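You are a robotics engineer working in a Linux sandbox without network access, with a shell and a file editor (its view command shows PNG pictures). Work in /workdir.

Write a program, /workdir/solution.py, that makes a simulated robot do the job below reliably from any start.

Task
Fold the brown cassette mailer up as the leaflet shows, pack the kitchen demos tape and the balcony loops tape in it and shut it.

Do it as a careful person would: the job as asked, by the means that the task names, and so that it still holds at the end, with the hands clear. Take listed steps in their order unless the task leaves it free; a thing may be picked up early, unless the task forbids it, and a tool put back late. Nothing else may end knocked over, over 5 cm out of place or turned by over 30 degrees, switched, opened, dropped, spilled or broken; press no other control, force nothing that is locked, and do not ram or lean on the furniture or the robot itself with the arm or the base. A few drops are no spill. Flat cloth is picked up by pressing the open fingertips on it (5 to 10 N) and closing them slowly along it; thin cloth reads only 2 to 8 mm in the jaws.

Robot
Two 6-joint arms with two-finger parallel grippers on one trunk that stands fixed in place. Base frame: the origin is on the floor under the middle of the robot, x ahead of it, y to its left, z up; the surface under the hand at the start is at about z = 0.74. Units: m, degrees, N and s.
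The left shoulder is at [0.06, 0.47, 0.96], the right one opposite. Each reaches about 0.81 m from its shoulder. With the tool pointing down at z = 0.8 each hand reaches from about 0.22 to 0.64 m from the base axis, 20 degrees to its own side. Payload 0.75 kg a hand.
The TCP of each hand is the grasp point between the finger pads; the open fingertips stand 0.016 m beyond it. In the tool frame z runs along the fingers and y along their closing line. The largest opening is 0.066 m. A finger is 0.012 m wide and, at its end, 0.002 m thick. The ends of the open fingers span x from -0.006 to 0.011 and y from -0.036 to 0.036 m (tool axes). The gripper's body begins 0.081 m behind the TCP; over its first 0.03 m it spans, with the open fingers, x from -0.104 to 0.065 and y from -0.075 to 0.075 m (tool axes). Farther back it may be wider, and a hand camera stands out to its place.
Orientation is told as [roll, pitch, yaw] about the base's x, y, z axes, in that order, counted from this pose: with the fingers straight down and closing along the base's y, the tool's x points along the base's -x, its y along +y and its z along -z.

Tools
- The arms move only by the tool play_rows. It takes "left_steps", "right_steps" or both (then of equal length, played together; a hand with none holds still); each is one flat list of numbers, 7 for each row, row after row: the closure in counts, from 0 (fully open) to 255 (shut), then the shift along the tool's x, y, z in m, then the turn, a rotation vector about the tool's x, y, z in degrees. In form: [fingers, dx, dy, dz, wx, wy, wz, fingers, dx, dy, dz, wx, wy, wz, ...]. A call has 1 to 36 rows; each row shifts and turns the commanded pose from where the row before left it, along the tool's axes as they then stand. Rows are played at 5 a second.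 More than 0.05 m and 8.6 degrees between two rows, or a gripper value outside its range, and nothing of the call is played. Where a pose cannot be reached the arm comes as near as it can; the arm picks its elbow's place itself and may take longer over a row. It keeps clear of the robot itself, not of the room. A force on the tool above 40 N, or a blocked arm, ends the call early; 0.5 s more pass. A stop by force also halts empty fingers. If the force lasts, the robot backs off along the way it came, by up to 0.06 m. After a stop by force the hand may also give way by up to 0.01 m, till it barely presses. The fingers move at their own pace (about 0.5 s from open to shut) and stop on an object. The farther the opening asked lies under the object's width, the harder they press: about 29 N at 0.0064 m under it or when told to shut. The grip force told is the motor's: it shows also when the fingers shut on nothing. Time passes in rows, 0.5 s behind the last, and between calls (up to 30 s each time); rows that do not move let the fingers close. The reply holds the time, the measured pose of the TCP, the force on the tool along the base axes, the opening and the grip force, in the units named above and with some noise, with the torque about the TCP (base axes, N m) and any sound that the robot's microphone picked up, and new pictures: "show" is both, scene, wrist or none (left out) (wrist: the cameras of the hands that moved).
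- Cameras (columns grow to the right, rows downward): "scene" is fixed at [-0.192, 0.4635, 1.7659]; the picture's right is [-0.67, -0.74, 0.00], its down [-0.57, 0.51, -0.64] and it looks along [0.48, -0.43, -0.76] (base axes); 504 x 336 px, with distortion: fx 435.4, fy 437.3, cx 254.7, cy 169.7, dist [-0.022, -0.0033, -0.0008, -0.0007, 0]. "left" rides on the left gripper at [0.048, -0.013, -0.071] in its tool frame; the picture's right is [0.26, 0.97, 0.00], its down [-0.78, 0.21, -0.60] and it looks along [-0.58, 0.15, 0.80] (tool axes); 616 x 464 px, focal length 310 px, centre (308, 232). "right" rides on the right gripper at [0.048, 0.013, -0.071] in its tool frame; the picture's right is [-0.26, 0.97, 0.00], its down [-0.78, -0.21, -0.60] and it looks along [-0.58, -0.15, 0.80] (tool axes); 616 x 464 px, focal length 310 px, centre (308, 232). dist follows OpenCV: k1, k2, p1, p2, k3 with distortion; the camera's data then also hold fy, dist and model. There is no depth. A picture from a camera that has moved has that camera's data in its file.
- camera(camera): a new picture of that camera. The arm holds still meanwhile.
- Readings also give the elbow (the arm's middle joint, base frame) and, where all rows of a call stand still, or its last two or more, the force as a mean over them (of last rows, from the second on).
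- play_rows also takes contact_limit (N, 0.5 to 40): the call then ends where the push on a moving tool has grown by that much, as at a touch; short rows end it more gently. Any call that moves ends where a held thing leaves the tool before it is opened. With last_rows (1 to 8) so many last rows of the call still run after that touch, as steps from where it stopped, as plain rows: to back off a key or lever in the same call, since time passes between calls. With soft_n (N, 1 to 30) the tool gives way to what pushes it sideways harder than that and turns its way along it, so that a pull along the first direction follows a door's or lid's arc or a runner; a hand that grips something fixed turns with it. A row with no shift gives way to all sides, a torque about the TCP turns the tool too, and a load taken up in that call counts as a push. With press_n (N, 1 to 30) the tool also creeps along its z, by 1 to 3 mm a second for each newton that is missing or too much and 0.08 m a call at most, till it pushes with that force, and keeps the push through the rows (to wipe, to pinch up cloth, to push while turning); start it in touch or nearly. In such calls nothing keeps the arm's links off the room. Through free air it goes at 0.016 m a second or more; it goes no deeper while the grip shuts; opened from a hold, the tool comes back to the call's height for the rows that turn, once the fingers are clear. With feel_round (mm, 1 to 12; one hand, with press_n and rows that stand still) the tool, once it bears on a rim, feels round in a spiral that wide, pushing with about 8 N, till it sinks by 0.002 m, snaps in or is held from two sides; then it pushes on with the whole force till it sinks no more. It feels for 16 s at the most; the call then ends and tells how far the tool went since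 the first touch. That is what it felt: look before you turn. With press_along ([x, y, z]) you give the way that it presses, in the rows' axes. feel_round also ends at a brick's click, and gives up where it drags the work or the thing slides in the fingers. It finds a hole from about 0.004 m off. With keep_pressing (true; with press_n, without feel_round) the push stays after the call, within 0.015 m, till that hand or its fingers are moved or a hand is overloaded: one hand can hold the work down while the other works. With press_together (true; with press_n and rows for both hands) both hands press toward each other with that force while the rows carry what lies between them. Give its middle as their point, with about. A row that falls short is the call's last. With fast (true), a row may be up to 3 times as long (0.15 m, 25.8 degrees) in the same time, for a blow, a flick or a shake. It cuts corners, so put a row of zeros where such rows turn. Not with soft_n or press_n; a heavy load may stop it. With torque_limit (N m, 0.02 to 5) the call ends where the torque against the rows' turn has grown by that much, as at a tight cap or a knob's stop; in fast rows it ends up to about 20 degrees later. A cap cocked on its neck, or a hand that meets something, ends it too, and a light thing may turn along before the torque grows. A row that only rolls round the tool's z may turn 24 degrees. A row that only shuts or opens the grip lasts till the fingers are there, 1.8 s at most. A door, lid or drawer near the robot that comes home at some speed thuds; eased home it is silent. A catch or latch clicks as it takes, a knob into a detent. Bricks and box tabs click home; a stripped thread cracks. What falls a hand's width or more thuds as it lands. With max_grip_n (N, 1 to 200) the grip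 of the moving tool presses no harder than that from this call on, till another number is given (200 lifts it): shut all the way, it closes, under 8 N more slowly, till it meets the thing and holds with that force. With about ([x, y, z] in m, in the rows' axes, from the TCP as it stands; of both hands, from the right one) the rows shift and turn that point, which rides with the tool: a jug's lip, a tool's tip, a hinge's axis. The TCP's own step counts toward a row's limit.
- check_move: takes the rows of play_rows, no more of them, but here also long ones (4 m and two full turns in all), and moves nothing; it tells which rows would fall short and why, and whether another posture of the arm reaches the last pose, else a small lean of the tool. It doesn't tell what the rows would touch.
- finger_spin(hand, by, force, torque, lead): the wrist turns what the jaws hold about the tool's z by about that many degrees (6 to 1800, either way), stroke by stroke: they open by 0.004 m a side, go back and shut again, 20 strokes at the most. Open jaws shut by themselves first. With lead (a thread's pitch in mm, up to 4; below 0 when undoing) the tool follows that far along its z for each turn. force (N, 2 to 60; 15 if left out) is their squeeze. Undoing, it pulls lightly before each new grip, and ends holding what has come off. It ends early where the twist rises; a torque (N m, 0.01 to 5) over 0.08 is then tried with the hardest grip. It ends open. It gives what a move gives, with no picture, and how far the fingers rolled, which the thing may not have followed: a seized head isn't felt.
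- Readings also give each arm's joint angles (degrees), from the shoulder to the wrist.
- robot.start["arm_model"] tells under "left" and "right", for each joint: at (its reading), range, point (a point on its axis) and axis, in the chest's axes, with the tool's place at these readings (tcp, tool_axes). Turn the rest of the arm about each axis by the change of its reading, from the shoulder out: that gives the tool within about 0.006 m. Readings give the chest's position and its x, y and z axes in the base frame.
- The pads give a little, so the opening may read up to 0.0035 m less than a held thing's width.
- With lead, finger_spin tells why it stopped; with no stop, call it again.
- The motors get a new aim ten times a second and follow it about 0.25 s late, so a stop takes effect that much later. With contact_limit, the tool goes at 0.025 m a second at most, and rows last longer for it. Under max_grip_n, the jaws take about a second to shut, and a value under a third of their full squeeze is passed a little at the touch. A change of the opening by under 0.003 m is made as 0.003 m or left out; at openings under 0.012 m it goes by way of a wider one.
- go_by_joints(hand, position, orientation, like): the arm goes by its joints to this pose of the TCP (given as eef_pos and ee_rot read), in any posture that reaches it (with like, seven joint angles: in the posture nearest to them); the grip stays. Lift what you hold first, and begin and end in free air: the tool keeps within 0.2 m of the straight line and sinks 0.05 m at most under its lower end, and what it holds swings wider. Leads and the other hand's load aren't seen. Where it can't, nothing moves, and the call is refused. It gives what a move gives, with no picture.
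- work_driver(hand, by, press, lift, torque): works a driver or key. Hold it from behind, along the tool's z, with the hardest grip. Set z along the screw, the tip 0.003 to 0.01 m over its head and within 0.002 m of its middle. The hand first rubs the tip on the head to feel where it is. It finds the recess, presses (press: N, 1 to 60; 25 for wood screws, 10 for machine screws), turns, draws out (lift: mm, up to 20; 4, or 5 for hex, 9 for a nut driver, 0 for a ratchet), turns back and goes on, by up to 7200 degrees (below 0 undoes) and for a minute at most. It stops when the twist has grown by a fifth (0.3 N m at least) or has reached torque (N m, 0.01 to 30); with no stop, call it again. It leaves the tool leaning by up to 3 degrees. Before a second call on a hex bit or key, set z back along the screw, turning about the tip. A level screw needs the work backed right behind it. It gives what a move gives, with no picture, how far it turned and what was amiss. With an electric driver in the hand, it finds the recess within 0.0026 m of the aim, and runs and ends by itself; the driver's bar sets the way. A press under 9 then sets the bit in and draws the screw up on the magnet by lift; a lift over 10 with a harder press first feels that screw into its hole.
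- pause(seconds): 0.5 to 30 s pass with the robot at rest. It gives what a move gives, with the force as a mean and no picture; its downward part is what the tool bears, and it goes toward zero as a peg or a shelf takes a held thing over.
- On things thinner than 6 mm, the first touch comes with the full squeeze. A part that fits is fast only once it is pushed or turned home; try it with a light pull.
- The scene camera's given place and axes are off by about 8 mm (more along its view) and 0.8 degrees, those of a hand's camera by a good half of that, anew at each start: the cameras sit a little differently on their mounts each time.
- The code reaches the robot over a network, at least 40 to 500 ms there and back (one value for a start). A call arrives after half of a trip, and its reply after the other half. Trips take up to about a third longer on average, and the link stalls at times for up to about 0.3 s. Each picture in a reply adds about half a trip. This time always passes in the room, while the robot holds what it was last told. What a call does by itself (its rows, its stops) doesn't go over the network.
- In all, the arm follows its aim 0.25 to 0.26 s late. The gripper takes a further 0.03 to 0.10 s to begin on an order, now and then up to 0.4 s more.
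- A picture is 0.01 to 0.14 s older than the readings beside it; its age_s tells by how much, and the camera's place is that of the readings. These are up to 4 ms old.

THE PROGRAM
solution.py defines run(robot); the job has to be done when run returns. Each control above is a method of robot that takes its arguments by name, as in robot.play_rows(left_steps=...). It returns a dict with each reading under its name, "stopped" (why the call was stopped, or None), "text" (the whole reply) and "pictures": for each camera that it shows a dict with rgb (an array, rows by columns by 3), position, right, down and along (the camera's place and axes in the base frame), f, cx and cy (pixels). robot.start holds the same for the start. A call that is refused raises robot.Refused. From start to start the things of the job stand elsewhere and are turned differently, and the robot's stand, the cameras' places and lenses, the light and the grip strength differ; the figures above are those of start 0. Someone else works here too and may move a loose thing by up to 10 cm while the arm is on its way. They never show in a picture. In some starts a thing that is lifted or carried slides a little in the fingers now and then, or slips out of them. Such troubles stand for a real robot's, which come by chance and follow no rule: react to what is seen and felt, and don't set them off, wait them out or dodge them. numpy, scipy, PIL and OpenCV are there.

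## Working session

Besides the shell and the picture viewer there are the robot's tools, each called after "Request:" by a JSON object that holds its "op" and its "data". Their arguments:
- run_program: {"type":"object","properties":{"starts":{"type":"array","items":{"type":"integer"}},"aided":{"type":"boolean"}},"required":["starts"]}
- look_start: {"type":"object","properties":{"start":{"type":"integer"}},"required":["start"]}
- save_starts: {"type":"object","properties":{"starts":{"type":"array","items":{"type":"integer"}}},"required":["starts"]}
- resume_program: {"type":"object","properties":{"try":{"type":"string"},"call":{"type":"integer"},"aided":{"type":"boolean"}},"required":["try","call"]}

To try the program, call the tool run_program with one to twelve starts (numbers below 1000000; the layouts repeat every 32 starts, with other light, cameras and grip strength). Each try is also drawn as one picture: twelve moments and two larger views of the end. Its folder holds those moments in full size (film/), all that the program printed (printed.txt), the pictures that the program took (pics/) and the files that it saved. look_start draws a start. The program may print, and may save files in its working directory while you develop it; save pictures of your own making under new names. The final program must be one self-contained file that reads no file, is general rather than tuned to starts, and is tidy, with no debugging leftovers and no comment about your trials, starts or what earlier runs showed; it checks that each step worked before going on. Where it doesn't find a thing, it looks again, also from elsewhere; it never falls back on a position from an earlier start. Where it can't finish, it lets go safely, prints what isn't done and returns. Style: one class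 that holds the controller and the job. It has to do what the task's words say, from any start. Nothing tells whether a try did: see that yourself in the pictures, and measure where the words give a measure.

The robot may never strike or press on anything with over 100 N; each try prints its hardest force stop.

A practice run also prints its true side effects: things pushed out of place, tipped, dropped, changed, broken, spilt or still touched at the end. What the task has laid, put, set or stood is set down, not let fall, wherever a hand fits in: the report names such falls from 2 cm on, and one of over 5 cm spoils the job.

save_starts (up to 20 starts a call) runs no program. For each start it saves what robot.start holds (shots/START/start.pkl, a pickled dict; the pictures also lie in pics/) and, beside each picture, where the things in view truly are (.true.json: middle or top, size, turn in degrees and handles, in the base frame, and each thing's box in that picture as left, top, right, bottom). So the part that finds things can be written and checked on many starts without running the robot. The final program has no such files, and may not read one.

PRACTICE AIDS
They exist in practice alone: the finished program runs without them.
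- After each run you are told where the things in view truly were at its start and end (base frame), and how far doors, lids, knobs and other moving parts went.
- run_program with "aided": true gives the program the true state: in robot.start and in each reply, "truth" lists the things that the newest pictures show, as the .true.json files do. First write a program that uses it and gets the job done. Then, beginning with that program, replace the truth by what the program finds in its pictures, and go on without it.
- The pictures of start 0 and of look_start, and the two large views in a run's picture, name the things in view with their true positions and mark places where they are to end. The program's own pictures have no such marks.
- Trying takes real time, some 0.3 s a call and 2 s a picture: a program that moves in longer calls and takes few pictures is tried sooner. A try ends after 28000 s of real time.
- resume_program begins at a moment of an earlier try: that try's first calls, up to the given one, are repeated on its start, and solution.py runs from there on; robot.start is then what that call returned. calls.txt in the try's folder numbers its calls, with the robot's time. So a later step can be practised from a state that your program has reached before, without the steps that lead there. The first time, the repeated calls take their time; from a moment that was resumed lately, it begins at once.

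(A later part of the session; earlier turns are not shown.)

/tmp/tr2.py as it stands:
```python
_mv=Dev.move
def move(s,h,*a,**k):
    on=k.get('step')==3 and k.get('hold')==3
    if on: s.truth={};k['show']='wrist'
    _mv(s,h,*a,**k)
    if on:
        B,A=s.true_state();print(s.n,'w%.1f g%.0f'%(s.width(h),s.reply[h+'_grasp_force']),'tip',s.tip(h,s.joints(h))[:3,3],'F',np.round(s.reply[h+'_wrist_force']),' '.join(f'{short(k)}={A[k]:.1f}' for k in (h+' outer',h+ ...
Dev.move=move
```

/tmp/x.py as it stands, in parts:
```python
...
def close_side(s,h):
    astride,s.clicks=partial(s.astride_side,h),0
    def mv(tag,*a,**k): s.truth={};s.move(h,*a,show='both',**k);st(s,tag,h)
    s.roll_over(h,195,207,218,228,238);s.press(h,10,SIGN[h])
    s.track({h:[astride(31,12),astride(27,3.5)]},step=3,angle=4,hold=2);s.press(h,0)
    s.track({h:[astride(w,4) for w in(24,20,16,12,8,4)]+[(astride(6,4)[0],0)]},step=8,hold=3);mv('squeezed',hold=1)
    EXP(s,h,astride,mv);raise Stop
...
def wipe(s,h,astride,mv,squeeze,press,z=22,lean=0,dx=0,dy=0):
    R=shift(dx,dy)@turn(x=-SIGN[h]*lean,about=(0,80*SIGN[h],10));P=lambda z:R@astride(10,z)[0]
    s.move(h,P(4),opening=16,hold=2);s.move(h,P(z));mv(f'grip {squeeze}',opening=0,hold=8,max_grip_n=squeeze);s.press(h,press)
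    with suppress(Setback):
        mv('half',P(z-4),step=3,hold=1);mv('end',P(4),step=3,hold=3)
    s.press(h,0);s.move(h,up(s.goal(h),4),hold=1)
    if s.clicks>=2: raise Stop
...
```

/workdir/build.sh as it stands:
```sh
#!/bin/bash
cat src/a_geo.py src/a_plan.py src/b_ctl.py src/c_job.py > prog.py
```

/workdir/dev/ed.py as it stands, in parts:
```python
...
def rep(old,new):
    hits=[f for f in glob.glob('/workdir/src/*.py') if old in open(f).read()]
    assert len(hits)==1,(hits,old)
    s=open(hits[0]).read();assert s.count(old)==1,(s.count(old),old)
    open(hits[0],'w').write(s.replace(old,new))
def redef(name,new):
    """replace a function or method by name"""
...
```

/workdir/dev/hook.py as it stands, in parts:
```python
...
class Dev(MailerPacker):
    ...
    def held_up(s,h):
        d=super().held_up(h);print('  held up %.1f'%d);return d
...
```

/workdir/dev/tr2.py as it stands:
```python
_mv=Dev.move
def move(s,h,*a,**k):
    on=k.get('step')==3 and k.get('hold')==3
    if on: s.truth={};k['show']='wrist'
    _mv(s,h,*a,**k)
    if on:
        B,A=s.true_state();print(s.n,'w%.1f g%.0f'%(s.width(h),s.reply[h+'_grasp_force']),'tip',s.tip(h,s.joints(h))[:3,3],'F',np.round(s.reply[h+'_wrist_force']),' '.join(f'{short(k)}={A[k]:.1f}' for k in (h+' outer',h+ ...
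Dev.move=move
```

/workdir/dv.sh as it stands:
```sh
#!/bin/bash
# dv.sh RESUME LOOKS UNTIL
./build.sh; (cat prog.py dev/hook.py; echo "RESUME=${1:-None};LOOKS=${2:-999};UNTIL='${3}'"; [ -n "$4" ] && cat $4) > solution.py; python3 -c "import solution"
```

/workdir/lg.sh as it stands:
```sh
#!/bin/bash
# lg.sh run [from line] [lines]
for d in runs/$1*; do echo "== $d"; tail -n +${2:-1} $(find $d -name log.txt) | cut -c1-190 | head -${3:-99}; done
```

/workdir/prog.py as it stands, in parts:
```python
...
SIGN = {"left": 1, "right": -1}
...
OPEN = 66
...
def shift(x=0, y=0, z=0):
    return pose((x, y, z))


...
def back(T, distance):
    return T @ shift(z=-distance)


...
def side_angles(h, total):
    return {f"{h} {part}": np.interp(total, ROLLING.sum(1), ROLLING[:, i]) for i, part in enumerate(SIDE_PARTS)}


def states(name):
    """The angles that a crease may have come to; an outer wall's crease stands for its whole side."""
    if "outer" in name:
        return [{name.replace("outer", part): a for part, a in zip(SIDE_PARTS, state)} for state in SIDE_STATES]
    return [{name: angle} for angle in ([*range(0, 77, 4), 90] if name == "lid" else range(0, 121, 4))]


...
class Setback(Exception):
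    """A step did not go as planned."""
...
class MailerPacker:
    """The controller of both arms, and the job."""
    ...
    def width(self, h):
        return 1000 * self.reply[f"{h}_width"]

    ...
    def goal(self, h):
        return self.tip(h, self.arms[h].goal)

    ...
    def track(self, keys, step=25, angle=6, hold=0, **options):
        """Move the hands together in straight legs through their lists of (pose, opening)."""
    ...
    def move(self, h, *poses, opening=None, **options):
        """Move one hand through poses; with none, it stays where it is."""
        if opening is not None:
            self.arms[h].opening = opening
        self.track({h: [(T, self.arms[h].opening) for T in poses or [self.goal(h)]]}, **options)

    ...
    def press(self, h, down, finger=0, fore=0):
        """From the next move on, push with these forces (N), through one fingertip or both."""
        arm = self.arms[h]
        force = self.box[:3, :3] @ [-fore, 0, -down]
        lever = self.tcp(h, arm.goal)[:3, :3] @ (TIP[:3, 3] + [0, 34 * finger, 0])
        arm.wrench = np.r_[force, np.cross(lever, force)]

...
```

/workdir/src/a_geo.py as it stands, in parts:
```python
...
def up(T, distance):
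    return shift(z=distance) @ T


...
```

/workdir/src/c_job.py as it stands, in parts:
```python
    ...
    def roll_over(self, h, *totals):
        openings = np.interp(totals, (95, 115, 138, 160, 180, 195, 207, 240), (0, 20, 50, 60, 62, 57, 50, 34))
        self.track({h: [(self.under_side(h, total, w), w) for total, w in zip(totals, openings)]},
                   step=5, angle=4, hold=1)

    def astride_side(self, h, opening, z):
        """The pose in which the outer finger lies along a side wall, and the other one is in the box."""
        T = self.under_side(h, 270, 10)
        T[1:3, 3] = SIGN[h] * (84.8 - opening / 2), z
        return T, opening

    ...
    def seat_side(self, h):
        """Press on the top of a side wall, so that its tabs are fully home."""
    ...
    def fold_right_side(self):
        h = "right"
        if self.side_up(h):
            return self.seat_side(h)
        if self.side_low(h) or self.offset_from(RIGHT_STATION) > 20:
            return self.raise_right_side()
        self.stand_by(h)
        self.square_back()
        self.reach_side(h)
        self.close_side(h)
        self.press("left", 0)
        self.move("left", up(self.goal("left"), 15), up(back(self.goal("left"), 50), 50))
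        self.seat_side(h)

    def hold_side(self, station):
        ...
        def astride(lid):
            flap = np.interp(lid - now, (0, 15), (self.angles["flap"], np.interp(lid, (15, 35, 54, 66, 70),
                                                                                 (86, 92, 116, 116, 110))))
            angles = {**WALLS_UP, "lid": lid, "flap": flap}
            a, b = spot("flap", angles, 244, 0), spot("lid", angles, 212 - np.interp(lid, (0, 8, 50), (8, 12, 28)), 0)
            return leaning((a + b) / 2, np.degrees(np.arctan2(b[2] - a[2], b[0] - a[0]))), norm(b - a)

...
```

```bash
cd /workdir; ./lg.sh 081_start83 1 70; cat dev/hook.py; cat src/a_plan.py; grep -n "def lead" -A32 src/a_geo.py; grep -n "def aim" -A25 src/a_geo.py
```

```text
== runs/081_start83
48 CAL True good [10, 9] cpu 5 [ 1.   0.3  0.1 -4.7  3.8 -1.6] [-0.7 -0.3 -0.5  5.6  1.3  1.5]
52 t106 box 318,78,-23 e[-12.5   3.5   0.3] q0.94 c0 
65 t128 box 314,192,-21 e[-14.    3.   -0.2] q0.92 c0 ba=-0 lbe=0/0
80 t156 box 311,189,-20 e[-13.9   3.7   0.6] q0.93 c0 ba=-0 lbe=7/8
95 t185 box 310,188,-20 e[-13.9   3.9  -0.2] q0.93 c0 ba=-0 lbe=27/27
108 t209 box 311,213,-0 e[-11.8   8.5  -0.1] q0.97 c0 ba=-0/-0 lbe=27/28
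127 t284 box 423,215,-8 e[-12.6   6.5  -0.1] q0.94 c0 ba=77/77 lbe=-4/-4
142 t313 box 422,217,-7 e[-12.8   6.9   0.8] q0.92 c0 fr=-0 lfe=12/12
157 t343 box 424,211,-5 e[-12.7   7.1   0.5] q0.91 c0 fr=0 lfe=30/30
169 t365 box 414,224,-13 e[-12.9   6.3  -0.1] q0.94 c0 fr=-0 lfe=30/30
187 t439 box 364,197,1 e[-11.4   7.9   0.3] q0.86 c0 fr=86 lfe=6/4 rfe=0/-6
219 t563 box 344,196,-6 e[-13.    7.1  -0.1] q0.90 c0 fr=86 ba=61 lfe=85/86 lbe=84/80 rfe=0/-5
247 t688 box 347,197,-5 e[-13.    6.6   0. ] q0.96 c1 fr=86/86 ba=62/62 rfe=82/88 rbe=81/79
276 t779 box 342,125,-5 e[-11.1   8.1   0.3] q0.85 c0 fr=86/86 ba=63/63 lfe=81/86 lbe=84/79 lo=0/10 rfe=82/88 ro=51/51 rt=27/29 ri=3/2
  squared fr=86 ba=93 lbe=81 lfe=86
  292 STOP stopped in row 10 (right hand): the held thing left the tool; the commanded pose
297 w8.1 g24 tip [ -7.3 -84.9  12.5] F [ -6. -13.  30.] ro=90.4 rt=61.7 ri=117.9 fr=85.8
302 w8.4 g21 tip [ -6.9 -87.    7.2] F [-3. -9. 31.] ro=90.4 rt=63.1 ri=116.7 fr=85.8
307 w8.7 g17 tip [ -7.3 -86.6   5.1] F [-3. -8. 22.] ro=90.4 rt=61.7 ri=118.0 fr=85.7
312 w8.7 g16 tip [-10.3 -89.2   1.5] F [ -9. -16.  27.] ro=90.4 rt=61.2 ri=118.4 fr=85.7
317 w8.7 g13 tip [ -6.8 -86.    2.5] F [-3. -6. 17.] ro=90.4 rt=61.3 ri=118.4 fr=85.7
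322 w8.4 g24 tip [ -8.4 -88.4   3.7] F [ -6. -12.  32.] ro=90.3 rt=63.2 ri=116.6 fr=85.7
Setback: the right inner wall did not click home
337 t910 box 342,115,-8 e[-11.4   6.2   0.8] q0.70 c4 fr=85 ba=71 li=0/-8 lfe=13/82 lbe=84/64 rfe=82/87 ro=50/51 rt=42/36 ri=70/74
  squared fr=84 ba=93 lbe=62 lfe=82
  353 STOP stopped in row 9 (right hand): the held thing left the tool; the commanded pose 
359 w8.4 g20 tip [ -8.8 -88.2   4.1] F [ -8. -14.  28.] ro=90.4 rt=62.0 ri=117.6 fr=84.6
364 w8.4 g22 tip [ -6.1 -86.9   5.4] F [ -5. -10.  30.] ro=90.3 rt=63.6 ri=116.1 fr=84.6
369 w8.4 g21 tip [ -7.  -84.9   7.6] F [-4. -8. 26.] ro=90.4 rt=61.3 ri=118.4 fr=84.6
374 w8.7 g16 tip [ -6.  -86.6   1.4] F [-2. -5. 25.] ro=90.3 rt=65.9 ri=114.0 fr=84.5
379 w8.7 g15 tip [ -6.6 -86.4   2.4] F [ -6. -12.  20.] ro=90.4 rt=61.9 ri=117.8 fr=84.5
384 w8.4 g18 tip [ -6.8 -90.    1.6] F [ -7. -14.  35.] ro=90.3 rt=63.1 ri=116.6 fr=84.4
Setback: the right inner wall did not click home
399 t1044 box 331,99,-16 e[-12.6   4.8   0.4] q0.67 c4 fr=85 ba=63 li=0/-8 lfe=5/72 lbe=84/64 rfe=81/87 ro=51/52 rt=51/36 ri=39/75 rw=0/6
418 t1086 box 339,125,-5 e[-11.2   7.    0.3] q0.74 c1 fr=86/86 ba=63/68 li=0/-8 lfe=57/72 lbe=84/64 lo=0/6 rfe=81/87 ro=51/52 rt=41/36 ri=69/75 rw=0/6
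  squared fr=86 ba=93 lbe=62 lfe=72
438 w8.4 g23 tip [-11.6 -88.3   2. ] F [ -5. -10.  28.] ro=90.4 rt=61.1 ri=118.5 fr=84.3
443 w8.7 g18 tip [-11.  -88.5   1.3] F [-3. -6. 35.] ro=90.4 rt=61.9 ri=117.8 fr=84.0
448 w8.4 g18 tip [ -9.6 -85.2   1.9] F [-1. -1. 23.] ro=90.3 rt=62.5 ri=117.2 fr=84.0
453 w8.4 g18 tip [-11.5 -86.    1.6] F [-2. -4. 26.] ro=90.3 rt=63.6 ri=116.1 fr=84.0
458 w8.4 g15 tip [-11.1 -86.4   3. ] F [ -4. -10.  21.] ro=90.3 rt=62.2 ri=117.5 fr=83.3
463 w8.7 g18 tip [-11.  -88.    1.3] F [-4. -9. 37.] ro=90.3 rt=63.6 ri=116.2 fr=83.3
Setback: the right inner wall did not click home
476 t1219 box 341,110,-5 e[-11.6   6.6   0.8] q0.71 c1 fr=81 ba=65 li=0/-9 lfe=60/69 lbe=84/64 rfe=81/88 ro=51/52 rt=40/36 ri=70/74 rw=0/7
  squared fr=81 ba=93 lbe=62 lfe=69
495 w8.4 g18 tip [-11.8 -89.7   1.6] F [ -9. -18.  29.] ro=90.4 rt=61.5 ri=118.1 fr=81.9
500 w8.4 g18 tip [-10.2 -88.3   1.3] F [-2. -5. 35.] ro=90.3 rt=62.8 ri=116.9 fr=81.9
505 w8.4 g20 tip [-10.8 -86.3   3.1] F [-5. -9. 26.] ro=90.3 rt=62.5 ri=117.2 fr=81.9
510 w8.4 g20 tip [ -9.6 -85.5   4.9] F [-4. -6. 27.] ro=90.3 rt=63.2 ri=116.5 fr=81.9
515 w8.4 g16 tip [-10.1 -84.6   1.8] F [-4. -7. 22.] ro=90.3 rt=62.1 ri=117.6 fr=81.9
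  520 STOP stopped in row 13 (right hand): the force on the tool passed its limit at 42 N (
Setback: the right inner wall did not click home
535 t1348 box 340,98,-7 e[-11.3   6.8   0. ] q0.71 c3 li=0/-9 lfe=60/69 lbe=83/64 rfe=81/88 rbe=84/78 rt=41/36 ri=69/74 rw=0/7
stopped by hook


# ================= development hook
import pickle, time
np.set_printoptions(precision=1, suppress=True, linewidth=200)
NAMES={'front wall':'front','back wall':'back','lid':'lid','tuck flap':'flap',**{f'{s} {n}':f'{s} {k}' for s in SIGN for n,k in(('front ear','front ear'),('back ear','back ear'),('outer wall','outer'),('wall top','top'),('inner wall','inner'),('lid wing','wing'))}}
def short(n): return ''.join(w[0] for w in n.split()) if ' ' in n else n[:2]
class Stop(Exception): pass
class Dev(MailerPacker):
    def __init__(s,robot):
        s.n=0;s.seen=[];s.truth={};s.skip=0;s.looks=0
        if RESUME:
            s.__dict__.update(pickle.load(open(f'/workdir/runs/{RESUME[0]}/s{RESUME[1]}.pkl','rb')));s.robot=robot;s.reply={**s.reply,**robot.start};s.clicks=0;s.creased=getattr(s,'creased',[]);s.seated=getattr(s,'seated',['right'] if FIRST==5 else ['right','left'] if FIRST>5 else []);s.skip=1;s.looks=0
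        else: super().__init__(robot)
    def call(s,tool,**a):
        s.n+=1;super().call(tool,**a)
        if s.reply.get('stopped'): print(' ',s.n,'STOP',s.reply['stopped'][:80])
        if s.reply.get('heard'): print(' ',s.n,'heard',s.reply['heard'])
        for t in s.reply.get('truth',[]): s.truth[t['name']]=t
    def view(s,h,picture=None):
        v=super().view(h,picture);p=picture or s.reply['pictures'][h]
        s.seen.append(dict(n=s.n,hand=h,joints=v.joints,opening=v.opening,focal=v.focal,centre=v.centre,camera=v.camera,png=cv2.imencode('.png',p['rgb'])[1]));return v
    def mark(s):
        pickle.dump({k:({x:y for x,y in v.items() if x!='pictures'} if k=='reply' else v) for k,v in s.__dict__.items() if k not in('robot','seen','views')},open(f's{s.n}.pkl','wb'))
    def true_state(s):
        m=s.truth.get('brown cassette mailer')
        return (place(1000*m['centre'][0],1000*m['centre'][1],m['yaw']+90) if m else None),{NAMES[n[22:]]:t['now'] for n,t in s.truth.items() if n[22:] in NAMES}
    def calibrate(s):
        if not RESUME: super().calibrate()
    def adjust(s,views):
        prior=pickle.dumps((s.box,s.arms));t=time.process_time();ok=super().adjust(views)
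        pickle.dump((prior,s.seen[-len(views):],s.true_state()),open(f'cal{s.n}.pkl','wb'))
        print(s.n,'CAL',ok,'good',[sum(hasattr(v,'seen') and v.hand==h for v in views) for h in SIGN],'cpu %.0f'%(time.process_time()-t),*[np.degrees(a.zero) for a in s.arms.values()]);return ok
    def locate(s,views,changed):
        t=time.process_time();fit=super().locate(views,changed);s.fit=(fit.quality,fit.hits,time.process_time()-t)
        pickle.dump((s.box,dict(s.angles),changed,s.seen[-len(views):],s.true_state(),list(s.packed)),open(f'look{s.n}.pkl','wb'));return fit
    def look(s,changed=()):
        if s.skip:
            s.skip=0;s.views=[s.view(h) for h in SIGN if FIRST in(6,7,0)];return
        s.truth={};super().look(changed);B,A=s.true_state()
        print(f"{s.n} t{s.reply['clock']:.0f} box {s.box[0,3]:.0f},{s.box[1,3]:.0f},{yaw_of(s.box):.0f}",'' if B is None else f'e{twist(inv(B)@s.box)[[0,1,5]]}',f'q{s.fit[0]:.2f} c{s.fit[2]:.0f}',
              ' '.join(f"{short(k)}={v:.0f}"+(f"/{A[k]:.0f}" if k in A else '') for k,v in s.angles.items() if k in changed or 'outer' in str(changed) and k.startswith(changed[-1][:4]) and k[-3:] in('top','ner') or abs(v-A.get(k,v))>5))
        s.mark();s.looks+=1
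        if s.looks>=LOOKS: raise Stop
    def find_tape(s,name):
        k=len(s.seen);s.truth={};T=super().find_tape(name);t=s.truth.get(name);pickle.dump((name,s.seen[k:],t),open(f'tape{s.n}.pkl','wb'))
        print(' ',s.n,name,T[:2,3],'%.1f'%yaw_of(T),t and (t['centre'],t['yaw']+90));return T
    def centre_tape(s,name,offset,top):
        t=s.truth.get(name);B=s.true_state()[0];print('  centre',offset,t and ((inv(B)@[*np.array(t['centre'])*1000,1])[:3],t['yaw']-yaw_of(B),t['tilt']),colour_patch(s.views,TAPES[name],s.box@shift(z=top),(52,76),TAPE[::2])[1]);super().centre_tape(name,offset,top)
        t=s.truth.get(name)
    def pack_tape(s,name):
        if s.packed: s.where(s.packed[-1])
        super().pack_tape(name)
    def crease_flap(s): s.where(s.packed[-1]);super().crease_flap()
    def where(s,name):
        t=s.truth.get(name);B=s.true_state()[0];top=3+17*len(s.packed);P,e=colour_patch(s.views,TAPES[name],s.box@shift(z=top),(52,76),TAPE[::2]);print('  lies',P[:2,3],'%.0f'%yaw_of(P),e,t and B is not None and (inv(B)@[*np.array(t['centre'])*1000,1])[:3])
    def held_up(s,h):
        d=super().held_up(h);print('  held up %.1f'%d);return d
    def succeeds(s,*a):
        ok=super().succeeds(*a);s.bad=getattr(s,'bad',0)+(not ok)
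        if s.bad>3 or s.attempt>5: s.look(a[1] if len(a)>1 else ());raise Stop
        return ok
    def attain(s,done,step,changed):
        if UNTIL and getattr(step,'func',step).__name__==UNTIL: raise Stop
        super().attain(done,step,changed)
def run(robot):
    import contextlib
    with open('log.txt','w',buffering=1) as f,contextlib.redirect_stdout(f):
        try: Dev(robot).run()
        except Stop: print('stopped by hook')
    L=open('log.txt').read().splitlines();print(sum('Setback' in l for l in L),'setbacks;',L[-1][:100])
FIRST=0
_st=MailerPacker.stages
Dev.stages=lambda s:list(_st(s))[FIRST:]
def _sq(s):
    MailerPacker.square_back(s);s.truth={};s.move('left',hold=1,show='scene');A=s.true_state()[1];print('  squared',*[f'{short(k)}={A[k]:.0f}' for k in('front','back','left back ear','left front ear') if k in A])
Dev.square_back=_sq
def _cs(s,h):
    n=s.n;MailerPacker.close_side(s,h);print('  close_side calls',s.n-n)
Dev.close_side=_cs
# ---------------------------------------------------------------- the plan

TRIES = 10
# Places of the mailer (x, y, yaw in the robot's frame) at which the hands reach the work of each stage.
BACK_STATION = (312, 215, 0)
FRONT_STATION = (415, 225, -14)
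EAR_STATION = (345, 195, -6)
RIGHT_STATION = (338, 125, -5)
BOX_STATION = (360, 112, -10)
# For each long wall: the grip's x and heading on its ear, the ear's course, the deepest bend, the angle at rest.
WALL_FOLDS = {"back": (76, 239, (54, 37, -5, -22, -22), 134, 79), "front": (-76, -43, (56, 35, 0, -20, -32), 153, 88)}
# Postures of a hand as (yaw, fore, out): for the calibration views, and at the start and end of a sweep.
SURVEY = [(15, 0, 0), (0, 20, 25), (-25, -15, 30), (-45, 10, -10), (-70, 20, 15), (-90, -15, 10), (-110, 5, 35),
          (-135, -10, -5), (-160, 15, 20), (-180, -15, 15), (-150, 0, 40), (-100, 15, 30), (-60, 0, 35), (-10, 5, 40)]
EAR_POSTURES = {"left front ear": ((30, -10, 35), (0, 8, 41)), "left back ear": ((-70, 0, 48), (-5, 22, 43)),
                "right front ear": ((-52, 6, 22), (-100, -2, 44)), "right back ear": ((-55, 30, 24), (-16, 25, 33))}
WING_POSTURES = {"left": {0: (60, -28, 50), 140: (56, 17, 62), 172: (56, 33, 62)},
                 "right": {0: (-89, -29, 43), 140: (-57, 7, 60), 168: (-57, 17, 60)}}
# While rolling a side: the finger's x, and the courses of the hand's out, fore and yaw.
SIDE_POSTURES = {"left": (-12, (30, 15, 10), (-10, -3), (50, 0)), "right": (-6, (48, 25, 13), (-3, 7), (52, 0))}


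158:def lead(h, q, way, wrench):
159-    """What to add to the joints so that they get to q, moving this way and exerting this wrench."""
160-    points, axes, T = linkage(h, q)
161-    centres = (points[2], points[4], back(T, 100)[:3, 3])
162-    weight = sum(mass * (np.cross(centre - points, [0, 0, -9.8]) * axes).sum(1) * (np.arange(6) <= joint)
163-                 for mass, centre, joint in zip(LINK_MASSES, centres, (1, 2, 5))) / 1000
164-    load = (np.cross(axes, T[:3, 3] - points) @ wrench[:3] + axes @ wrench[3:]) / 1000
165-    loaded = np.ones(6)
166-    loaded[1:3] = .3 + .7 * np.clip(abs(1 - load[1:3] / weight[1:3]), 0, 1)
167-    return np.radians(-SAG * weight + loaded * way * (FRICTION + FRICTION_PER_WEIGHT * abs(weight)) + GIVE * load)
168-
169-
170-# ---------------------------------------------------------------- the mailer
171-
172-CARD = 3
173-
174-
175-def blank():
176-    """Each panel of the flat blank: its parent, a point on its crease, the crease's axis and its outline."""
177-    round_end = [(212, 67.5), (244, 67), (254, 64), (260.5, 56.7), (263.3, 47)]
178-    panels = {
179-        "base": (None, (0, 0), (0, 0), [(-52.5, -83.3), (52.5, -83.3), (52.5, 83.3), (-52.5, 83.3)]),
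180-        "front": ("base", (-52.5, 0), (0, 1), [(-52.5, 80), (-110, 80), (-110, -80), (-52.5, -80)]),
181-        "back": ("base", (52.5, 0), (0, -1), [(52.5, -80), (110.5, -80), (110.5, 80), (52.5, 80)]),
182-        "lid": ("back", (110.5, 0), (0, -1), [(110.5, -72), (212, -72), (212, 72), (110.5, 72)]),
183-        "flap": ("lid", (212, 0), (0, -1), [(x, -y) for x, y in round_end] + round_end[::-1])}
184-    ear = [(55.5, 80), (108.5, 80), (106.5, 103), (92.5, 126.8), (58.5, 126.8), (55.5, 122)]
185-    wing = [(112.5, 72), (204, 72), (188.3, 120), (157, 120), (139.3, 109.8), (125.3, 97.5), (115.5, 84)]
186-    for h, s in SIGN.items():
187-        for name, parent, crease, outline in (
188-                ("front ear", "front", 80, [(-x, y) for x, y in ear]),
189-                ("back ear", "back", 80, ear),
190-                ("outer", "base", 83.3, [(-54, 83.3), (54, 83.3), (54, 141.2), (-54, 141.2)]),
89:def aim(h, point, yaw=0, fore=0, out=0):
90-    """Hand h at a point, leaning toward the robot by fore and to its own side by out; yaw is mirrored too."""
91-    s = SIGN[h]
92-    return pose(point) @ turn(-s * out, -fore) @ turn(z=s * yaw) @ DOWN
93-
94-
95-def by_finger(T, opening, finger):
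96-    """The hand's pose when the tip of one finger (+1 or -1 along the tool's y) is at T."""
97-    return T @ shift(y=-finger * (opening / 2 + 1))
98-
99-
100-# ---------------------------------------------------------------- arms
101-
102-TIP = shift(3.6, 0, 16)
103-JOINT_POINTS = np.array([[60, 470, 912], [60, 470, 960], [119.6, 470, 1260], [119.6, 470, 1460],
104-                         [119.6, 470, 1560], [119.6, 470, 1664.7], [119.6, 470, 1759.8]])
105-JOINT_RANGE = np.radians([[-175, 175], [-104, 70], [2, 178], [-175, 175], [-105, 126], [-175, 175]])
106-LINK_MASSES = (.7, .7, .9)
107-# How far each joint trails its command, in degrees: for each N m of the arm's weight, through friction, and
108-# for each N m of an outer load.
109-SAG = np.array([0, .16, .07, .5, .1, 0])
110-FRICTION = np.array([.14, .6, .4, .08, .22, .2])
111-FRICTION_PER_WEIGHT = np.array([0, .04, 0, 0, 0, 0])
112-GIVE = np.array([.43, .2, .2, .6, .3, 1])
113-
114-
```

```bash
cd /workdir; cat > /tmp/e1.py <<'EOF'
def EXP(s,h,astride,mv):
    s.press('left',0);s.move('left',up(s.goal('left'),15),hold=1);mv('left off',hold=1)
    wipe(s,h,astride,mv,18,28,z=32)
    wipe(s,h,astride,mv,18,22,z=32,dy=5)
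EOF
cat dev/wp.py /tmp/e1.py > /tmp/x.py; ./dv.sh "('081_start83',276)" 1 "" /tmp/x.py; sed -n 188,215p src/a_geo.py
```

```text
                ("front ear", "front", 80, [(-x, y) for x, y in ear]),
                ("back ear", "back", 80, ear),
                ("outer", "base", 83.3, [(-54, 83.3), (54, 83.3), (54, 141.2), (-54, 141.2)]),
                ("top", f"{h} outer", 141.2, [(-49.5, 141.2), (49.5, 141.2), (49.5, 148.1), (-49.5, 148.1)]),
                ("inner", f"{h} top", 148.1, [(-49.5, 148.1), (49.5, 148.1), (47, 203), (-47, 203)]),
                ("wing", "lid", 72, wing)):
            panels[f"{h} {name}"] = (parent, (0, s * crease), (s, 0), [(x, s * y) for x, y in outline])
    return panels


PANELS = blank()
SIDE_PARTS = ("outer", "top", "inner")
# The angles that a side's three creases take on as it is pushed up and rolled over.
ROLLING = np.array([[0, 0, 0], [30, 7, 6], [55, 11, 9], [78, 18, 13], [90, 32, 16], [90, 68, 22], [90, 85, 32],
                    [90, 90, 48], [90, 90, 70], [90, 90, 90]])
# The angles at which a side comes to rest: flat, lifted, raised, sprung back from rolling, and locked.
SIDE_STATES = [(0, 0, 0), (10, 1, 0), (30, 6, 2), (51, 30, 2), (51, 30, 30), (51, 47, 35), (46, 41, 70), (90, 90, 90)]
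WALLS_UP = {"front": 90, "back": 90}


def folded(angles):
    """Where each panel lies at these crease angles, as a move from its place in the flat blank."""
    frames = {"base": np.eye(4)}
    for name, (parent, point, axis, _) in PANELS.items():
        if parent:
            angle = angles.get(name, 0)
            frames[name] = frames[parent]
            if angle:
```

Request:
{"op": "resume_program", "data": {"try": "081_start83", "call": 276, "aided": true}}

```text
start 83: the program ran to its end; ended at 848 s after 31 calls; force stops 0; side effects: tape mailer right side is still touched; tape mailer right inner is still touched; picture: runs/082_start83/film.png
truly, at the start (base frame, m): brown cassette mailer middle [0.328, 0.07, 0.741], turned -113.0 degrees; kitchen demos tape middle [0.434, -0.173, 0.784], turned -87.0 degrees; brown cassette mailer inside top [0.331, 0.069, 0.743], turned -113.0 degrees; balcony loops tape middle [0.438, -0.253, 0.784], turned -87.0 degrees; brown cassette mailer left outer wall middle [0.371, 0.174, 0.741], turned to -0.0 degrees (shut 90.0, open 0.0); brown cassette mailer right inner wall middle [0.259, -0.092, 0.741], turned to 0.0 degrees (shut 90.0, open 0.0); brown cassette mailer left front ear middle [0.294, 0.196, 0.741], turned to -0.0 degrees (shut 90.0, open 0.0); brown cassette mailer left wall top middle [0.384, 0.204, 0.741], turned to 0.0 degrees (shut 90.0, open 0.0); brown cassette mailer front wall middle [0.253, 0.102, 0.741], turned to 0.0 degrees (shut 90.0, open 0.0); brown cassette mailer right wall top middle [0.272, -0.063, 0.741], turned to 0.0 degrees (shut 90.0, open 0.0); tape stand middle [0.436, -0.213, 0.753], turned -87.0 degrees; brown cassette mailer left back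 ear middle [0.441, 0.134, 0.741], turned to 0.0 degrees (shut 90.0, open 0.0); brown cassette mailer right back ear middle [0.362, -0.055, 0.741], turned to 0.0 degrees (shut 90.0, open 0.0); brown cassette mailer back wall middle [0.403, 0.039, 0.741], turned to -0.0 degrees (shut 90.0, open 0.0); brown cassette mailer left inner wall middle [0.396, 0.233, 0.741], turned to 0.0 degrees (shut 90.0, open 0.0); brown cassette mailer right outer wall middle [0.284, -0.033, 0.741], turned to -0.0 degrees (shut 90.0, open 0.0)
truly, at the end (base frame, m): brown cassette mailer middle [0.35, 0.123, 0.742], turned -95.0 degrees; brown cassette mailer inside top [0.354, 0.122, 0.744], turned -95.0 degrees; balcony loops tape middle [0.438, -0.253, 0.784], turned -87.0 degrees; brown cassette mailer right outer wall middle [0.343, 0.04, 0.772], turned to 89.8 degrees (shut 90.0, open 0.0); brown cassette mailer right inner wall middle [0.344, 0.046, 0.774], turned to 104.4 degrees (shut 90.0, open 0.0); brown cassette mailer right wall top middle [0.343, 0.043, 0.801], turned to 75.9 degrees (shut 90.0, open 0.0); brown cassette mailer right back ear middle [0.373, 0.041, 0.77], turned to 89.5 degrees (shut 90.0, open 0.0); brown cassette mailer left back ear middle [0.389, 0.209, 0.77], turned to 65.3 degrees (shut 90.0, open 0.0); brown cassette mailer left lid wing middle [0.412, 0.211, 0.852], turned to 0.7 degrees (shut 90.0, open 0.0); brown cassette mailer left front ear middle [0.325, 0.207, 0.771], turned to 85.6 degrees (shut 90.0, open 0.0); brown cassette mailer left outer wall middle [0.359, 0.235, 0.745], turned to 5.3 degrees (shut 90.0, open 0.0); brown cassette mailer left wall top middle [0.362, 0.267, 0.748], turned to 0.6 degrees (shut 90.0, open 0.0);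 brown cassette mailer front wall middle [0.295, 0.127, 0.771], turned to 85.4 degrees (shut 90.0, open 0.0); brown cassette mailer back wall middle [0.402, 0.119, 0.772], turned to 90.6 degrees (shut 90.0, open 0.0); brown cassette mailer lid middle [0.404, 0.119, 0.851], turned to -3.8 degrees (shut 90.0, open 0.0); brown cassette mailer right lid wing middle [0.396, 0.026, 0.852], turned to 0.2 degrees (shut 90.0, open 0.0)
truly, parts that move: brown cassette mailer left outer wall turns from 90 (shut) to 0 (open) degrees: -0 at the start, -0 to 22.8 on the way, 5.3 at the end; brown cassette mailer right inner wall turns from 90 (shut) to 0 (open) degrees: 0 at the start, 0 to 110.1 on the way, 104.4 at the end; brown cassette mailer left front ear turns from 90 (shut) to 0 (open) degrees: -0 at the start, -29.8 to 143.9 on the way, 85.6 at the end; brown cassette mailer left wall top turns from 90 (shut) to 0 (open) degrees: 0 at the start, 0 to 3.8 on the way, 0.6 at the end; brown cassette mailer front wall turns from 90 (shut) to 0 (open) degrees: 0 at the start, 0 to 143.3 on the way, 85.4 at the end; brown cassette mailer right wall top turns from 90 (shut) to 0 (open) degrees: 0 at the start, 0 to 75.9 on the way, 75.9 at the end; brown cassette mailer left back ear turns from 90 (shut) to 0 (open) degrees: 0 at the start, -20.9 to 136.2 on the way, 65.3 at the end; brown cassette mailer right back ear turns from 90 (shut) to 0 (open) degrees: 0 at the start, -6.3 to 132.3 on the way, 89.5 at the end
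0 setbacks; stopped by hook
```

```bash
cd /workdir; ./lg.sh 082; ls runs/082_start83/pics | tail -30
```

```text
== runs/082_start83
  squared fr=86 ba=93 lbe=79 lfe=86
  290 STOP stopped in row 10 (right hand): the held thing left the tool; the commanded pose
293 squeezed w8.7 g12 tip [ -4.3 -80.8   9.5] F [-3. -9.  1.] (array([14. , -8. , -1.3]), 0.746) ro=90.0 rt=69.9 ri=110.1 ba=91.0 fr=85.6
295 left off w8.7 g12 tip [ -4.1 -80.4   9.7] F [-4. -8.  1.] (array([14. , -7. , -0.3]), 0.748) ro=89.9 rt=71.2 ri=108.9 ba=91.0 fr=85.6
298 grip 18 w9.0 g18 tip [ -4.7 -78.5  38.2] F [ 1. -0. -3.] (array([13.9, -6. , -1.3]), 0.767) ro=90.0 rt=70.4 ri=109.7 ba=90.6 fr=85.6
299 half w8.7 g16 tip [-11.8 -89.6   5.6] F [1. 2. 3.] (array([  5.6, -15.7,  -0.3]), 0.742) ro=90.1 rt=71.4 ri=108.7 ba=90.5 fr=85.6
300 end w8.4 g24 tip [-10.2 -87.4   5.1] F [ -8. -13.  26.] (array([  7.5, -13.5,  -0.3]), 0.741) ro=90.3 rt=72.6 ri=107.6 ba=90.5 fr=85.6
304 grip 18 w8.7 g19 tip [ -4.6 -73.1  37.8] F [ 1.  1. -4.] (array([10.4, -0.2, -0.3]), 0.763) ro=89.9 rt=70.7 ri=109.4 ba=90.9 fr=85.5
305 half w8.4 g18 tip [ -9.4 -79.9  16. ] F [1. 3. 4.] (array([ 6.8, -5.5, -0.3]), 0.744) ro=90.2 rt=72.8 ri=107.4 ba=90.8 fr=85.5
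306 end w8.4 g18 tip [ -8.5 -77.1  12.3] F [ -7. -15.  25.] (array([ 7.7, -3.5, -0.3]), 0.741) ro=90.3 rt=74.9 ri=105.3 ba=90.7 fr=85.5
stopped by hook
340_scene.json
340_scene.png
342_right.json
342_right.png
342_scene.json
342_scene.png
345_right.json
345_right.png
345_scene.json
345_scene.png
346_right.json
346_right.png
346_scene.json
346_scene.png
347_right.json
347_right.png
347_scene.json
347_scene.png
351_right.json
351_right.png
351_scene.json
351_scene.png
352_right.json
352_right.png
352_scene.json
352_scene.png
353_right.json
353_right.png
353_scene.json
353_scene.png
```

```bash
cd /workdir; cat >> dev/wp.py <<'EOF'
def wipe2(s,h,astride,mv,squeeze,press,out,z=32):
    P=lambda z:astride(10,z)[0]
    s.move(h,P(4),opening=16,hold=2);s.move(h,P(z));mv(f'grip {squeeze}',opening=0,hold=11,max_grip_n=squeeze);s.press(h,press)
    with suppress(Setback):
        mv('half',shift(0,SIGN[h]*out/2)@P(z/2+2),step=3,hold=0);mv('end',shift(0,SIGN[h]*out)@P(4),step=3,hold=3)
    s.press(h,0);s.move(h,up(s.goal(h),4),hold=1)
    if s.clicks>=2: raise Stop
EOF
cat > /tmp/e1.py <<'EOF'
def EXP(s,h,astride,mv):
    wipe2(s,h,astride,mv,18,28,20)
    wipe2(s,h,astride,mv,18,28,30)
EOF
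cat dev/wp.py /tmp/e1.py > /tmp/x.py; ./dv.sh "('081_start83',276)" 1 "" /tmp/x.py
```

```text
(no output)
```

Request:
{"op": "resume_program", "data": {"try": "081_start83", "call": 276, "aided": true}}

```text
start 83: the program ran to its end; ended at 845 s after 28 calls; force stops 0; side effects: tape mailer right side is still touched; tape mailer right inner is still touched; tape mailer does not stay where it was left; picture: runs/083_start83/film.png
truly, at the start (base frame, m): brown cassette mailer middle [0.328, 0.07, 0.741], turned -113.0 degrees; kitchen demos tape middle [0.434, -0.173, 0.784], turned -87.0 degrees; brown cassette mailer inside top [0.331, 0.069, 0.743], turned -113.0 degrees; balcony loops tape middle [0.438, -0.253, 0.784], turned -87.0 degrees; brown cassette mailer left outer wall middle [0.371, 0.174, 0.741], turned to -0.0 degrees (shut 90.0, open 0.0); brown cassette mailer right inner wall middle [0.259, -0.092, 0.741], turned to 0.0 degrees (shut 90.0, open 0.0); brown cassette mailer left front ear middle [0.294, 0.196, 0.741], turned to -0.0 degrees (shut 90.0, open 0.0); brown cassette mailer left wall top middle [0.384, 0.204, 0.741], turned to 0.0 degrees (shut 90.0, open 0.0); brown cassette mailer front wall middle [0.253, 0.102, 0.741], turned to 0.0 degrees (shut 90.0, open 0.0); brown cassette mailer right wall top middle [0.272, -0.063, 0.741], turned to 0.0 degrees (shut 90.0, open 0.0); tape stand middle [0.436, -0.213, 0.753], turned -87.0 degrees; brown cassette mailer left back ear middle [0.441, 0.134, 0.741], turned to 0.0 degrees (shut 90.0, open 0.0); brown cassette mailer right back ear middle [0.362, -0.055, 0.741], turned to 0.0 degrees (shut 90.0, open 0.0); brown cassette mailer back wall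 middle [0.403, 0.039, 0.741], turned to -0.0 degrees (shut 90.0, open 0.0); brown cassette mailer left inner wall middle [0.396, 0.233, 0.741], turned to 0.0 degrees (shut 90.0, open 0.0); brown cassette mailer right outer wall middle [0.284, -0.033, 0.741], turned to -0.0 degrees (shut 90.0, open 0.0)
truly, at the end (base frame, m): brown cassette mailer middle [0.358, 0.098, 0.747], turned -94.0 degrees; kitchen demos tape middle [0.434, -0.173, 0.784], turned -87.0 degrees; brown cassette mailer inside top [0.362, 0.098, 0.748], turned -94.0 degrees; balcony loops tape middle [0.438, -0.253, 0.784], turned -87.0 degrees; brown cassette mailer right front ear middle [0.322, 0.019, 0.77], turned to 89.5 degrees (shut 90.0, open 0.0); brown cassette mailer right wall top middle [0.352, 0.015, 0.8], turned to 81.5 degrees (shut 90.0, open 0.0); brown cassette mailer right inner wall middle [0.352, 0.02, 0.772], turned to 98.9 degrees (shut 90.0, open 0.0); brown cassette mailer right outer wall middle [0.352, 0.013, 0.771], turned to 89.7 degrees (shut 90.0, open 0.0); brown cassette mailer left outer wall middle [0.367, 0.21, 0.756], turned to 5.3 degrees (shut 90.0, open 0.0); brown cassette mailer left back ear middle [0.397, 0.184, 0.78], turned to 64.0 degrees (shut 90.0, open 0.0); brown cassette mailer left wall top middle [0.37, 0.242, 0.761], turned to 0.9 degrees (shut 90.0, open 0.0); brown cassette mailer left front ear middle [0.334, 0.18, 0.78], turned to 86.2 degrees (shut 90.0, open 0.0); brown cassette mailer right back ear middle [0.382, 0.015, 0.769], turned to 89.5 degrees (shut 90.0, open 0.0); brown cassette mailer left inner wall middle [0.372, 0.273, 0.767], turned to 1.0 degrees (shut 90.0, open 0.0); brown cassette mailer front wall middle [0.305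, 0.101, 0.775], turned to 87.6 degrees (shut 90.0, open 0.0); brown cassette mailer left lid wing middle [0.418, 0.18, 0.862], turned to 0.6 degrees (shut 90.0, open 0.0)
truly, parts that move: brown cassette mailer left outer wall turns from 90 (shut) to 0 (open) degrees: -0 at the start, -0 to 9.7 on the way, 5.3 at the end; brown cassette mailer right inner wall turns from 90 (shut) to 0 (open) degrees: 0 at the start, 0 to 110.8 on the way, 98.9 at the end; brown cassette mailer left front ear turns from 90 (shut) to 0 (open) degrees: -0 at the start, -0 to 86.2 on the way, 86.2 at the end; brown cassette mailer left wall top turns from 90 (shut) to 0 (open) degrees: 0 at the start, 0 to 1.4 on the way, 0.9 at the end; brown cassette mailer front wall turns from 90 (shut) to 0 (open) degrees: 0 at the start, 0 to 87.6 on the way, 87.6 at the end; brown cassette mailer right wall top turns from 90 (shut) to 0 (open) degrees: 0 at the start, 0 to 81.5 on the way, 81.5 at the end; brown cassette mailer left back ear turns from 90 (shut) to 0 (open) degrees: 0 at the start, 0 to 82.9 on the way, 64 at the end; brown cassette mailer right back ear turns from 90 (shut) to 0 (open) degrees: 0 at the start, 0 to 89.7 on the way, 89.5 at the end
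0 setbacks; stopped by hook
```

```bash
cd /workdir; ./lg.sh 083
```

```text
== runs/083_start83
  squared fr=86 ba=93 lbe=79 lfe=86
292 squeezed w8.7 g15 tip [ -6.9 -82.5   4.4] F [-4. -6.  1.] (array([17.1, -8.7, -0.3]), 0.743) ro=90.0 rt=69.3 ri=110.8 fr=85.6
295 grip 18 w12.3 g17 tip [ -7.4 -83.2  34.1] F [1. 2. 0.] (array([ 17.5, -13.7,  -0.3]), 0.759) ro=89.7 rt=70.3 ri=107.3 fr=85.6
296 half w8.7 g16 tip [-13.6 -96.2   3.8] F [ 3. 11. 11.] (array([ 11.2, -22.2,  -0.3]), 0.741) ro=90.3 rt=72.7 ri=107.5 fr=85.6
297 end w8.7 g16 tip [-13.9 -99.2   3.5] F [ 4. 14. 16.] (array([ 11.4, -25.2,  -0.3]), 0.742) ro=89.8 rt=75.2 ri=105.0 fr=85.6
301 grip 18 w8.4 g21 tip [ -7.7 -77.6  37. ] F [2. 7. 0.] (array([18.8, -4.6, -0.3]), 0.743) ro=89.8 rt=74.2 ri=106.0 fr=85.4
  302 heard click, click
302 half w8.7 g22 tip [ -8.4 -84.6  35. ] F [ 6. 16. 26.] (array([18. , -7.6, -1.3]), 0.748) ro=89.7 rt=80.3 ri=100.1 fr=86.1
303 end w9.5 g18 tip [ -8.9 -92.7  30.2] F [ 6. 18. 26.] (array([ 18.5, -13.6,  -1.3]), 0.756) ro=89.6 rt=81.3 ri=99.1 ba=90.0 fr=87.5
stopped by hook
```

```bash
cd /workdir; cat dev/ed.py | head -30; python3 - <<'EOF'
import sys; sys.path.insert(0,'dev')
from ed import *
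redef('close_side','''    def squeeze_side(self, h):
        """Roll the inner wall down and squeeze it to the outer one."""
        astride, self.clicks = partial(self.astride_side, h), 0
        self.roll_over(h, *(222, 230, 238) if h in self.creased else (195, 207, 218, 228, 238))
        self.creased.append(h)
        self.press(h, 10, SIGN[h])
        self.track({h: [astride(31, 12), astride(27, 3.5)]}, step=3, angle=4, hold=2)
        self.press(h, 0)
        self.track({h: [astride(w, 4) for w in (24, 20, 16, 12, 8, 4)] + [(astride(6, 4)[0], 0)]}, step=8, hold=3)

    def lock_side(self, h):
        """Wipe the inner wall down until its tabs click home; an outward pull loads the finger that bears on it."""
        def astride(z, opening=10):
            return self.astride_side(h, opening, z)[0]

        for squeeze, pull in WIPES:
            if self.clicks >= 2 or self.width(h) > 12:
                break
            self.move(h, astride(4), opening=16, hold=2)
            self.move(h, astride(32))
            self.move(h, opening=0, hold=11, max_grip_n=squeeze)
            self.press(h, 27)
            with suppress(Setback):
                self.move(h, shift(y=SIGN[h] * pull) @ astride(4), step=3, hold=3)
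            self.press(h, 0)
            self.move(h, up(self.goal(h), max(self.held_up(h), 0) + 3), hold=1)
            self.move(h, astride(self.goal(h)[2, 3]), step=10, hold=2)
        locked = 7 < self.width(h) < 12 and self.clicks
        self.move(h, opening=22 if locked else OPEN, hold=4, max_grip_n=200)
        self.move(h, astride(100, 0), shift(-40, 50 * SIGN[h]) @ astride(135, 0))
        if not locked:
            self.angles.update(states(f"{h} outer")[-2])
            raise Setback(f"the {h} inner wall did not click home")
        self.angles.update({**side_angles(h, 270), f"{h} front ear": 90, f"{h} back ear": 90})
''')
rep('''        self.close_side(h)
        self.press("left", 0)
        self.move("left", up(self.goal("left"), 15), up(back(self.goal("left"), 50), 50))
        self.seat_side(h)
''','''        self.squeeze_side(h)
        self.press("left", 0)
        self.move("left", up(self.goal("left"), 15), up(back(self.goal("left"), 50), 50))
        self.lock_side(h)
        self.seat_side(h)
''')
rep('''        self.close_side(h)
        self.seat_side(h)
''','''        self.squeeze_side(h)
        self.lock_side(h)
        self.seat_side(h)
''')
EOF
cat >> src/a_plan.py <<'EOF'
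EOF
python3 - <<'EOF'
p='/workdir/src/a_plan.py';s=open(p).read()
s=s.replace('''(52, 0))}
''','''(52, 0))}
# The wipes down an inner wall: the squeeze (N) and the outward pull (mm).
WIPES = ((20, 18), (21, 26), (18, 26), (24, 20), (16, 30), (22, 32))
''');open(p,'w').write(s)
p='/workdir/dev/hook.py';s=open(p).read()
s=s.replace("n=s.n;MailerPacker.close_side(s,h);print('  close_side calls',s.n-n)\nDev.close_side=_cs","n=s.n;MailerPacker.lock_side(s,h);print('  close_side calls',s.n-n)\nDev.lock_side=_cs").replace("d=super().held_up(h);print('  held up %.1f'%d);return d","d=super().held_up(h);print('  held up %.1f'%d,end='');return d")
open(p,'w').write(s)
EOF
(echo FIRST=4; cat dev/tr2.py) >/tmp/x.py; ./dv.sh "('081_start83',276)" 2 "" /tmp/x.py; grep -B1 squared runs/081_start59/log.txt runs/081_start56/log.txt| cut -c1-80
```

```text
import sys,glob
def rep(old,new):
    hits=[f for f in glob.glob('/workdir/src/*.py') if old in open(f).read()]
    assert len(hits)==1,(hits,old)
    s=open(hits[0]).read();assert s.count(old)==1,(s.count(old),old)
    open(hits[0],'w').write(s.replace(old,new))
def redef(name,new):
    """replace a function or method by name"""
    import re
    for f in glob.glob('/workdir/src/*.py'):
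        s=open(f).read();m=re.search(r'^( *)def %s\(.*?(?=\n+(?:\1(?:def |# ---)|[^ \n])|\n*\Z)'%name,s,re.S|re.M)
        if m:
            open(f,'w').write(s[:m.start()]+new.strip('\n')+s[m.end():]);return
    raise KeyError(name)
runs/081_start59/log.txt-269 t787 box 338,124,-4 e[ 8.1 -3.2  0.6] q0.87 c1 fr=8
runs/081_start59/log.txt:  squared fr=87 ba=92 lbe=80 lfe=91
--
runs/081_start59/log.txt-330 t924 box 341,115,-8 e[ 8.5 -2.5  0. ] q0.79 c1 fr=8
runs/081_start59/log.txt:  squared fr=86 ba=89 lbe=65 lfe=91
--
runs/081_start59/log.txt-376 t1023 box 337,124,-5 e[ 8.7 -2.5 -0.1] q0.79 c1 fr=
runs/081_start59/log.txt:  squared fr=87 ba=93 lbe=63 lfe=92
--
runs/081_start59/log.txt-433 t1154 box 340,114,-6 e[ 8.4 -3.2 -0.1] q0.81 c1 fr=
runs/081_start59/log.txt:  squared fr=85 ba=93 lbe=70 lfe=91
--
runs/081_start56/log.txt-276 t806 box 340,125,-5 e[-3.  -1.8 -0.6] q0.83 c1 fr=8
runs/081_start56/log.txt:  squared fr=87 ba=93 lbe=76 lfe=86
```

Request:
{"op": "resume_program", "data": {"try": "081_start83", "call": 276, "aided": true}}

```text
start 83: the program ran to its end; ended at 985 s after 92 calls; force stops 1, the hardest at 40 N; side effects: none; picture: runs/084_start83/film.png
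truly, at the start (base frame, m): brown cassette mailer middle [0.328, 0.07, 0.741], turned -113.0 degrees; kitchen demos tape middle [0.434, -0.173, 0.784], turned -87.0 degrees; brown cassette mailer inside top [0.331, 0.069, 0.743], turned -113.0 degrees; balcony loops tape middle [0.438, -0.253, 0.784], turned -87.0 degrees; brown cassette mailer left outer wall middle [0.371, 0.174, 0.741], turned to -0.0 degrees (shut 90.0, open 0.0); brown cassette mailer right inner wall middle [0.259, -0.092, 0.741], turned to 0.0 degrees (shut 90.0, open 0.0); brown cassette mailer left front ear middle [0.294, 0.196, 0.741], turned to -0.0 degrees (shut 90.0, open 0.0); brown cassette mailer left wall top middle [0.384, 0.204, 0.741], turned to 0.0 degrees (shut 90.0, open 0.0); brown cassette mailer front wall middle [0.253, 0.102, 0.741], turned to 0.0 degrees (shut 90.0, open 0.0); brown cassette mailer right wall top middle [0.272, -0.063, 0.741], turned to 0.0 degrees (shut 90.0, open 0.0); tape stand middle [0.436, -0.213, 0.753], turned -87.0 degrees; brown cassette mailer left back ear middle [0.441, 0.134, 0.741], turned to 0.0 degrees (shut 90.0, open 0.0); brown cassette mailer right back ear middle [0.362, -0.055, 0.741], turned to 0.0 degrees (shut 90.0, open 0.0); brown cassette mailer back wall middle [0.403, 0.039, 0.741], turned to -0.0 degrees (shut 90.0, open 0.0); brown cassette mailer left inner wall middle [0.396, 0.233, 0.741], turned to 0.0 degrees (shut 90.0, open 0.0); brown cassette mailer right outer wall middle [0.284, -0.033, 0.741], turned to -0.0 degrees (shut 90.0, open 0.0)
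truly, at the end (base frame, m): brown cassette mailer middle [0.38, 0.14, 0.741], turned -95.0 degrees; kitchen demos tape middle [0.434, -0.173, 0.784], turned -87.0 degrees; brown cassette mailer inside top [0.384, 0.14, 0.743], turned -95.0 degrees; balcony loops tape middle [0.438, -0.253, 0.784], turned -87.0 degrees; brown cassette mailer right lid wing middle [0.455, 0.04, 0.846], turned to 1.9 degrees (shut 90.0, open 0.0); brown cassette mailer left lid wing middle [0.472, 0.226, 0.846], turned to 0.4 degrees (shut 90.0, open 0.0); brown cassette mailer tuck flap middle [0.491, 0.131, 0.916], turned to -0.0 degrees (shut 90.0, open 0.0); brown cassette mailer right inner wall middle [0.372, 0.049, 0.803], turned to 68.7 degrees (shut 90.0, open 0.0); brown cassette mailer right wall top middle [0.369, 0.022, 0.791], turned to 41.1 degrees (shut 90.0, open 0.0); brown cassette mailer lid middle [0.464, 0.133, 0.845], turned to -7.3 degrees (shut 90.0, open 0.0); brown cassette mailer left front ear middle [0.348, 0.227, 0.775], turned to 81.5 degrees (shut 90.0, open 0.0); brown cassette mailer right front ear middle [0.334, 0.062, 0.775], turned to 85.6 degrees (shut 90.0, open 0.0); brown cassette mailer left back ear middle [0.425, 0.224, 0.773], turned to 70.7 degrees (shut 90.0, open 0.0); brown cassette mailer right outer wall middle [0.371, 0.04, 0.765], turned to 52.0 degrees (shut 90.0, open 0.0); brown cassette mailer right back ear middle [0.409, 0.053, 0.774], turned to 78.8 degrees (shut 90.0, open 0.0); brown cassette mailer front wall middle [0.319, 0.146, 0.769], turned to 73.1 degrees (shut 90.0, open 0.0)
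truly, parts that move: brown cassette mailer left outer wall turns from 90 (shut) to 0 (open) degrees: -0 at the start, -0 to 9.7 on the way, 5.2 at the end; brown cassette mailer right inner wall turns from 90 (shut) to 0 (open) degrees: 0 at the start, 0 to 116.7 on the way, 68.7 at the end; brown cassette mailer left front ear turns from 90 (shut) to 0 (open) degrees: -0 at the start, -0 to 88.1 on the way, 81.5 at the end; brown cassette mailer left wall top turns from 90 (shut) to 0 (open) degrees: 0 at the start, 0 to 1.2 on the way, 0.3 at the end; brown cassette mailer front wall turns from 90 (shut) to 0 (open) degrees: 0 at the start, 0 to 85.8 on the way, 73.1 at the end; brown cassette mailer right wall top turns from 90 (shut) to 0 (open) degrees: 0 at the start, 0 to 70.5 on the way, 41.1 at the end; brown cassette mailer left back ear turns from 90 (shut) to 0 (open) degrees: 0 at the start, 0 to 93.1 on the way, 70.7 at the end; brown cassette mailer right back ear turns from 90 (shut) to 0 (open) degrees: 0 at the start, 0 to 91.9 on the way, 78.8 at the end
2 setbacks; stopped by hook
```

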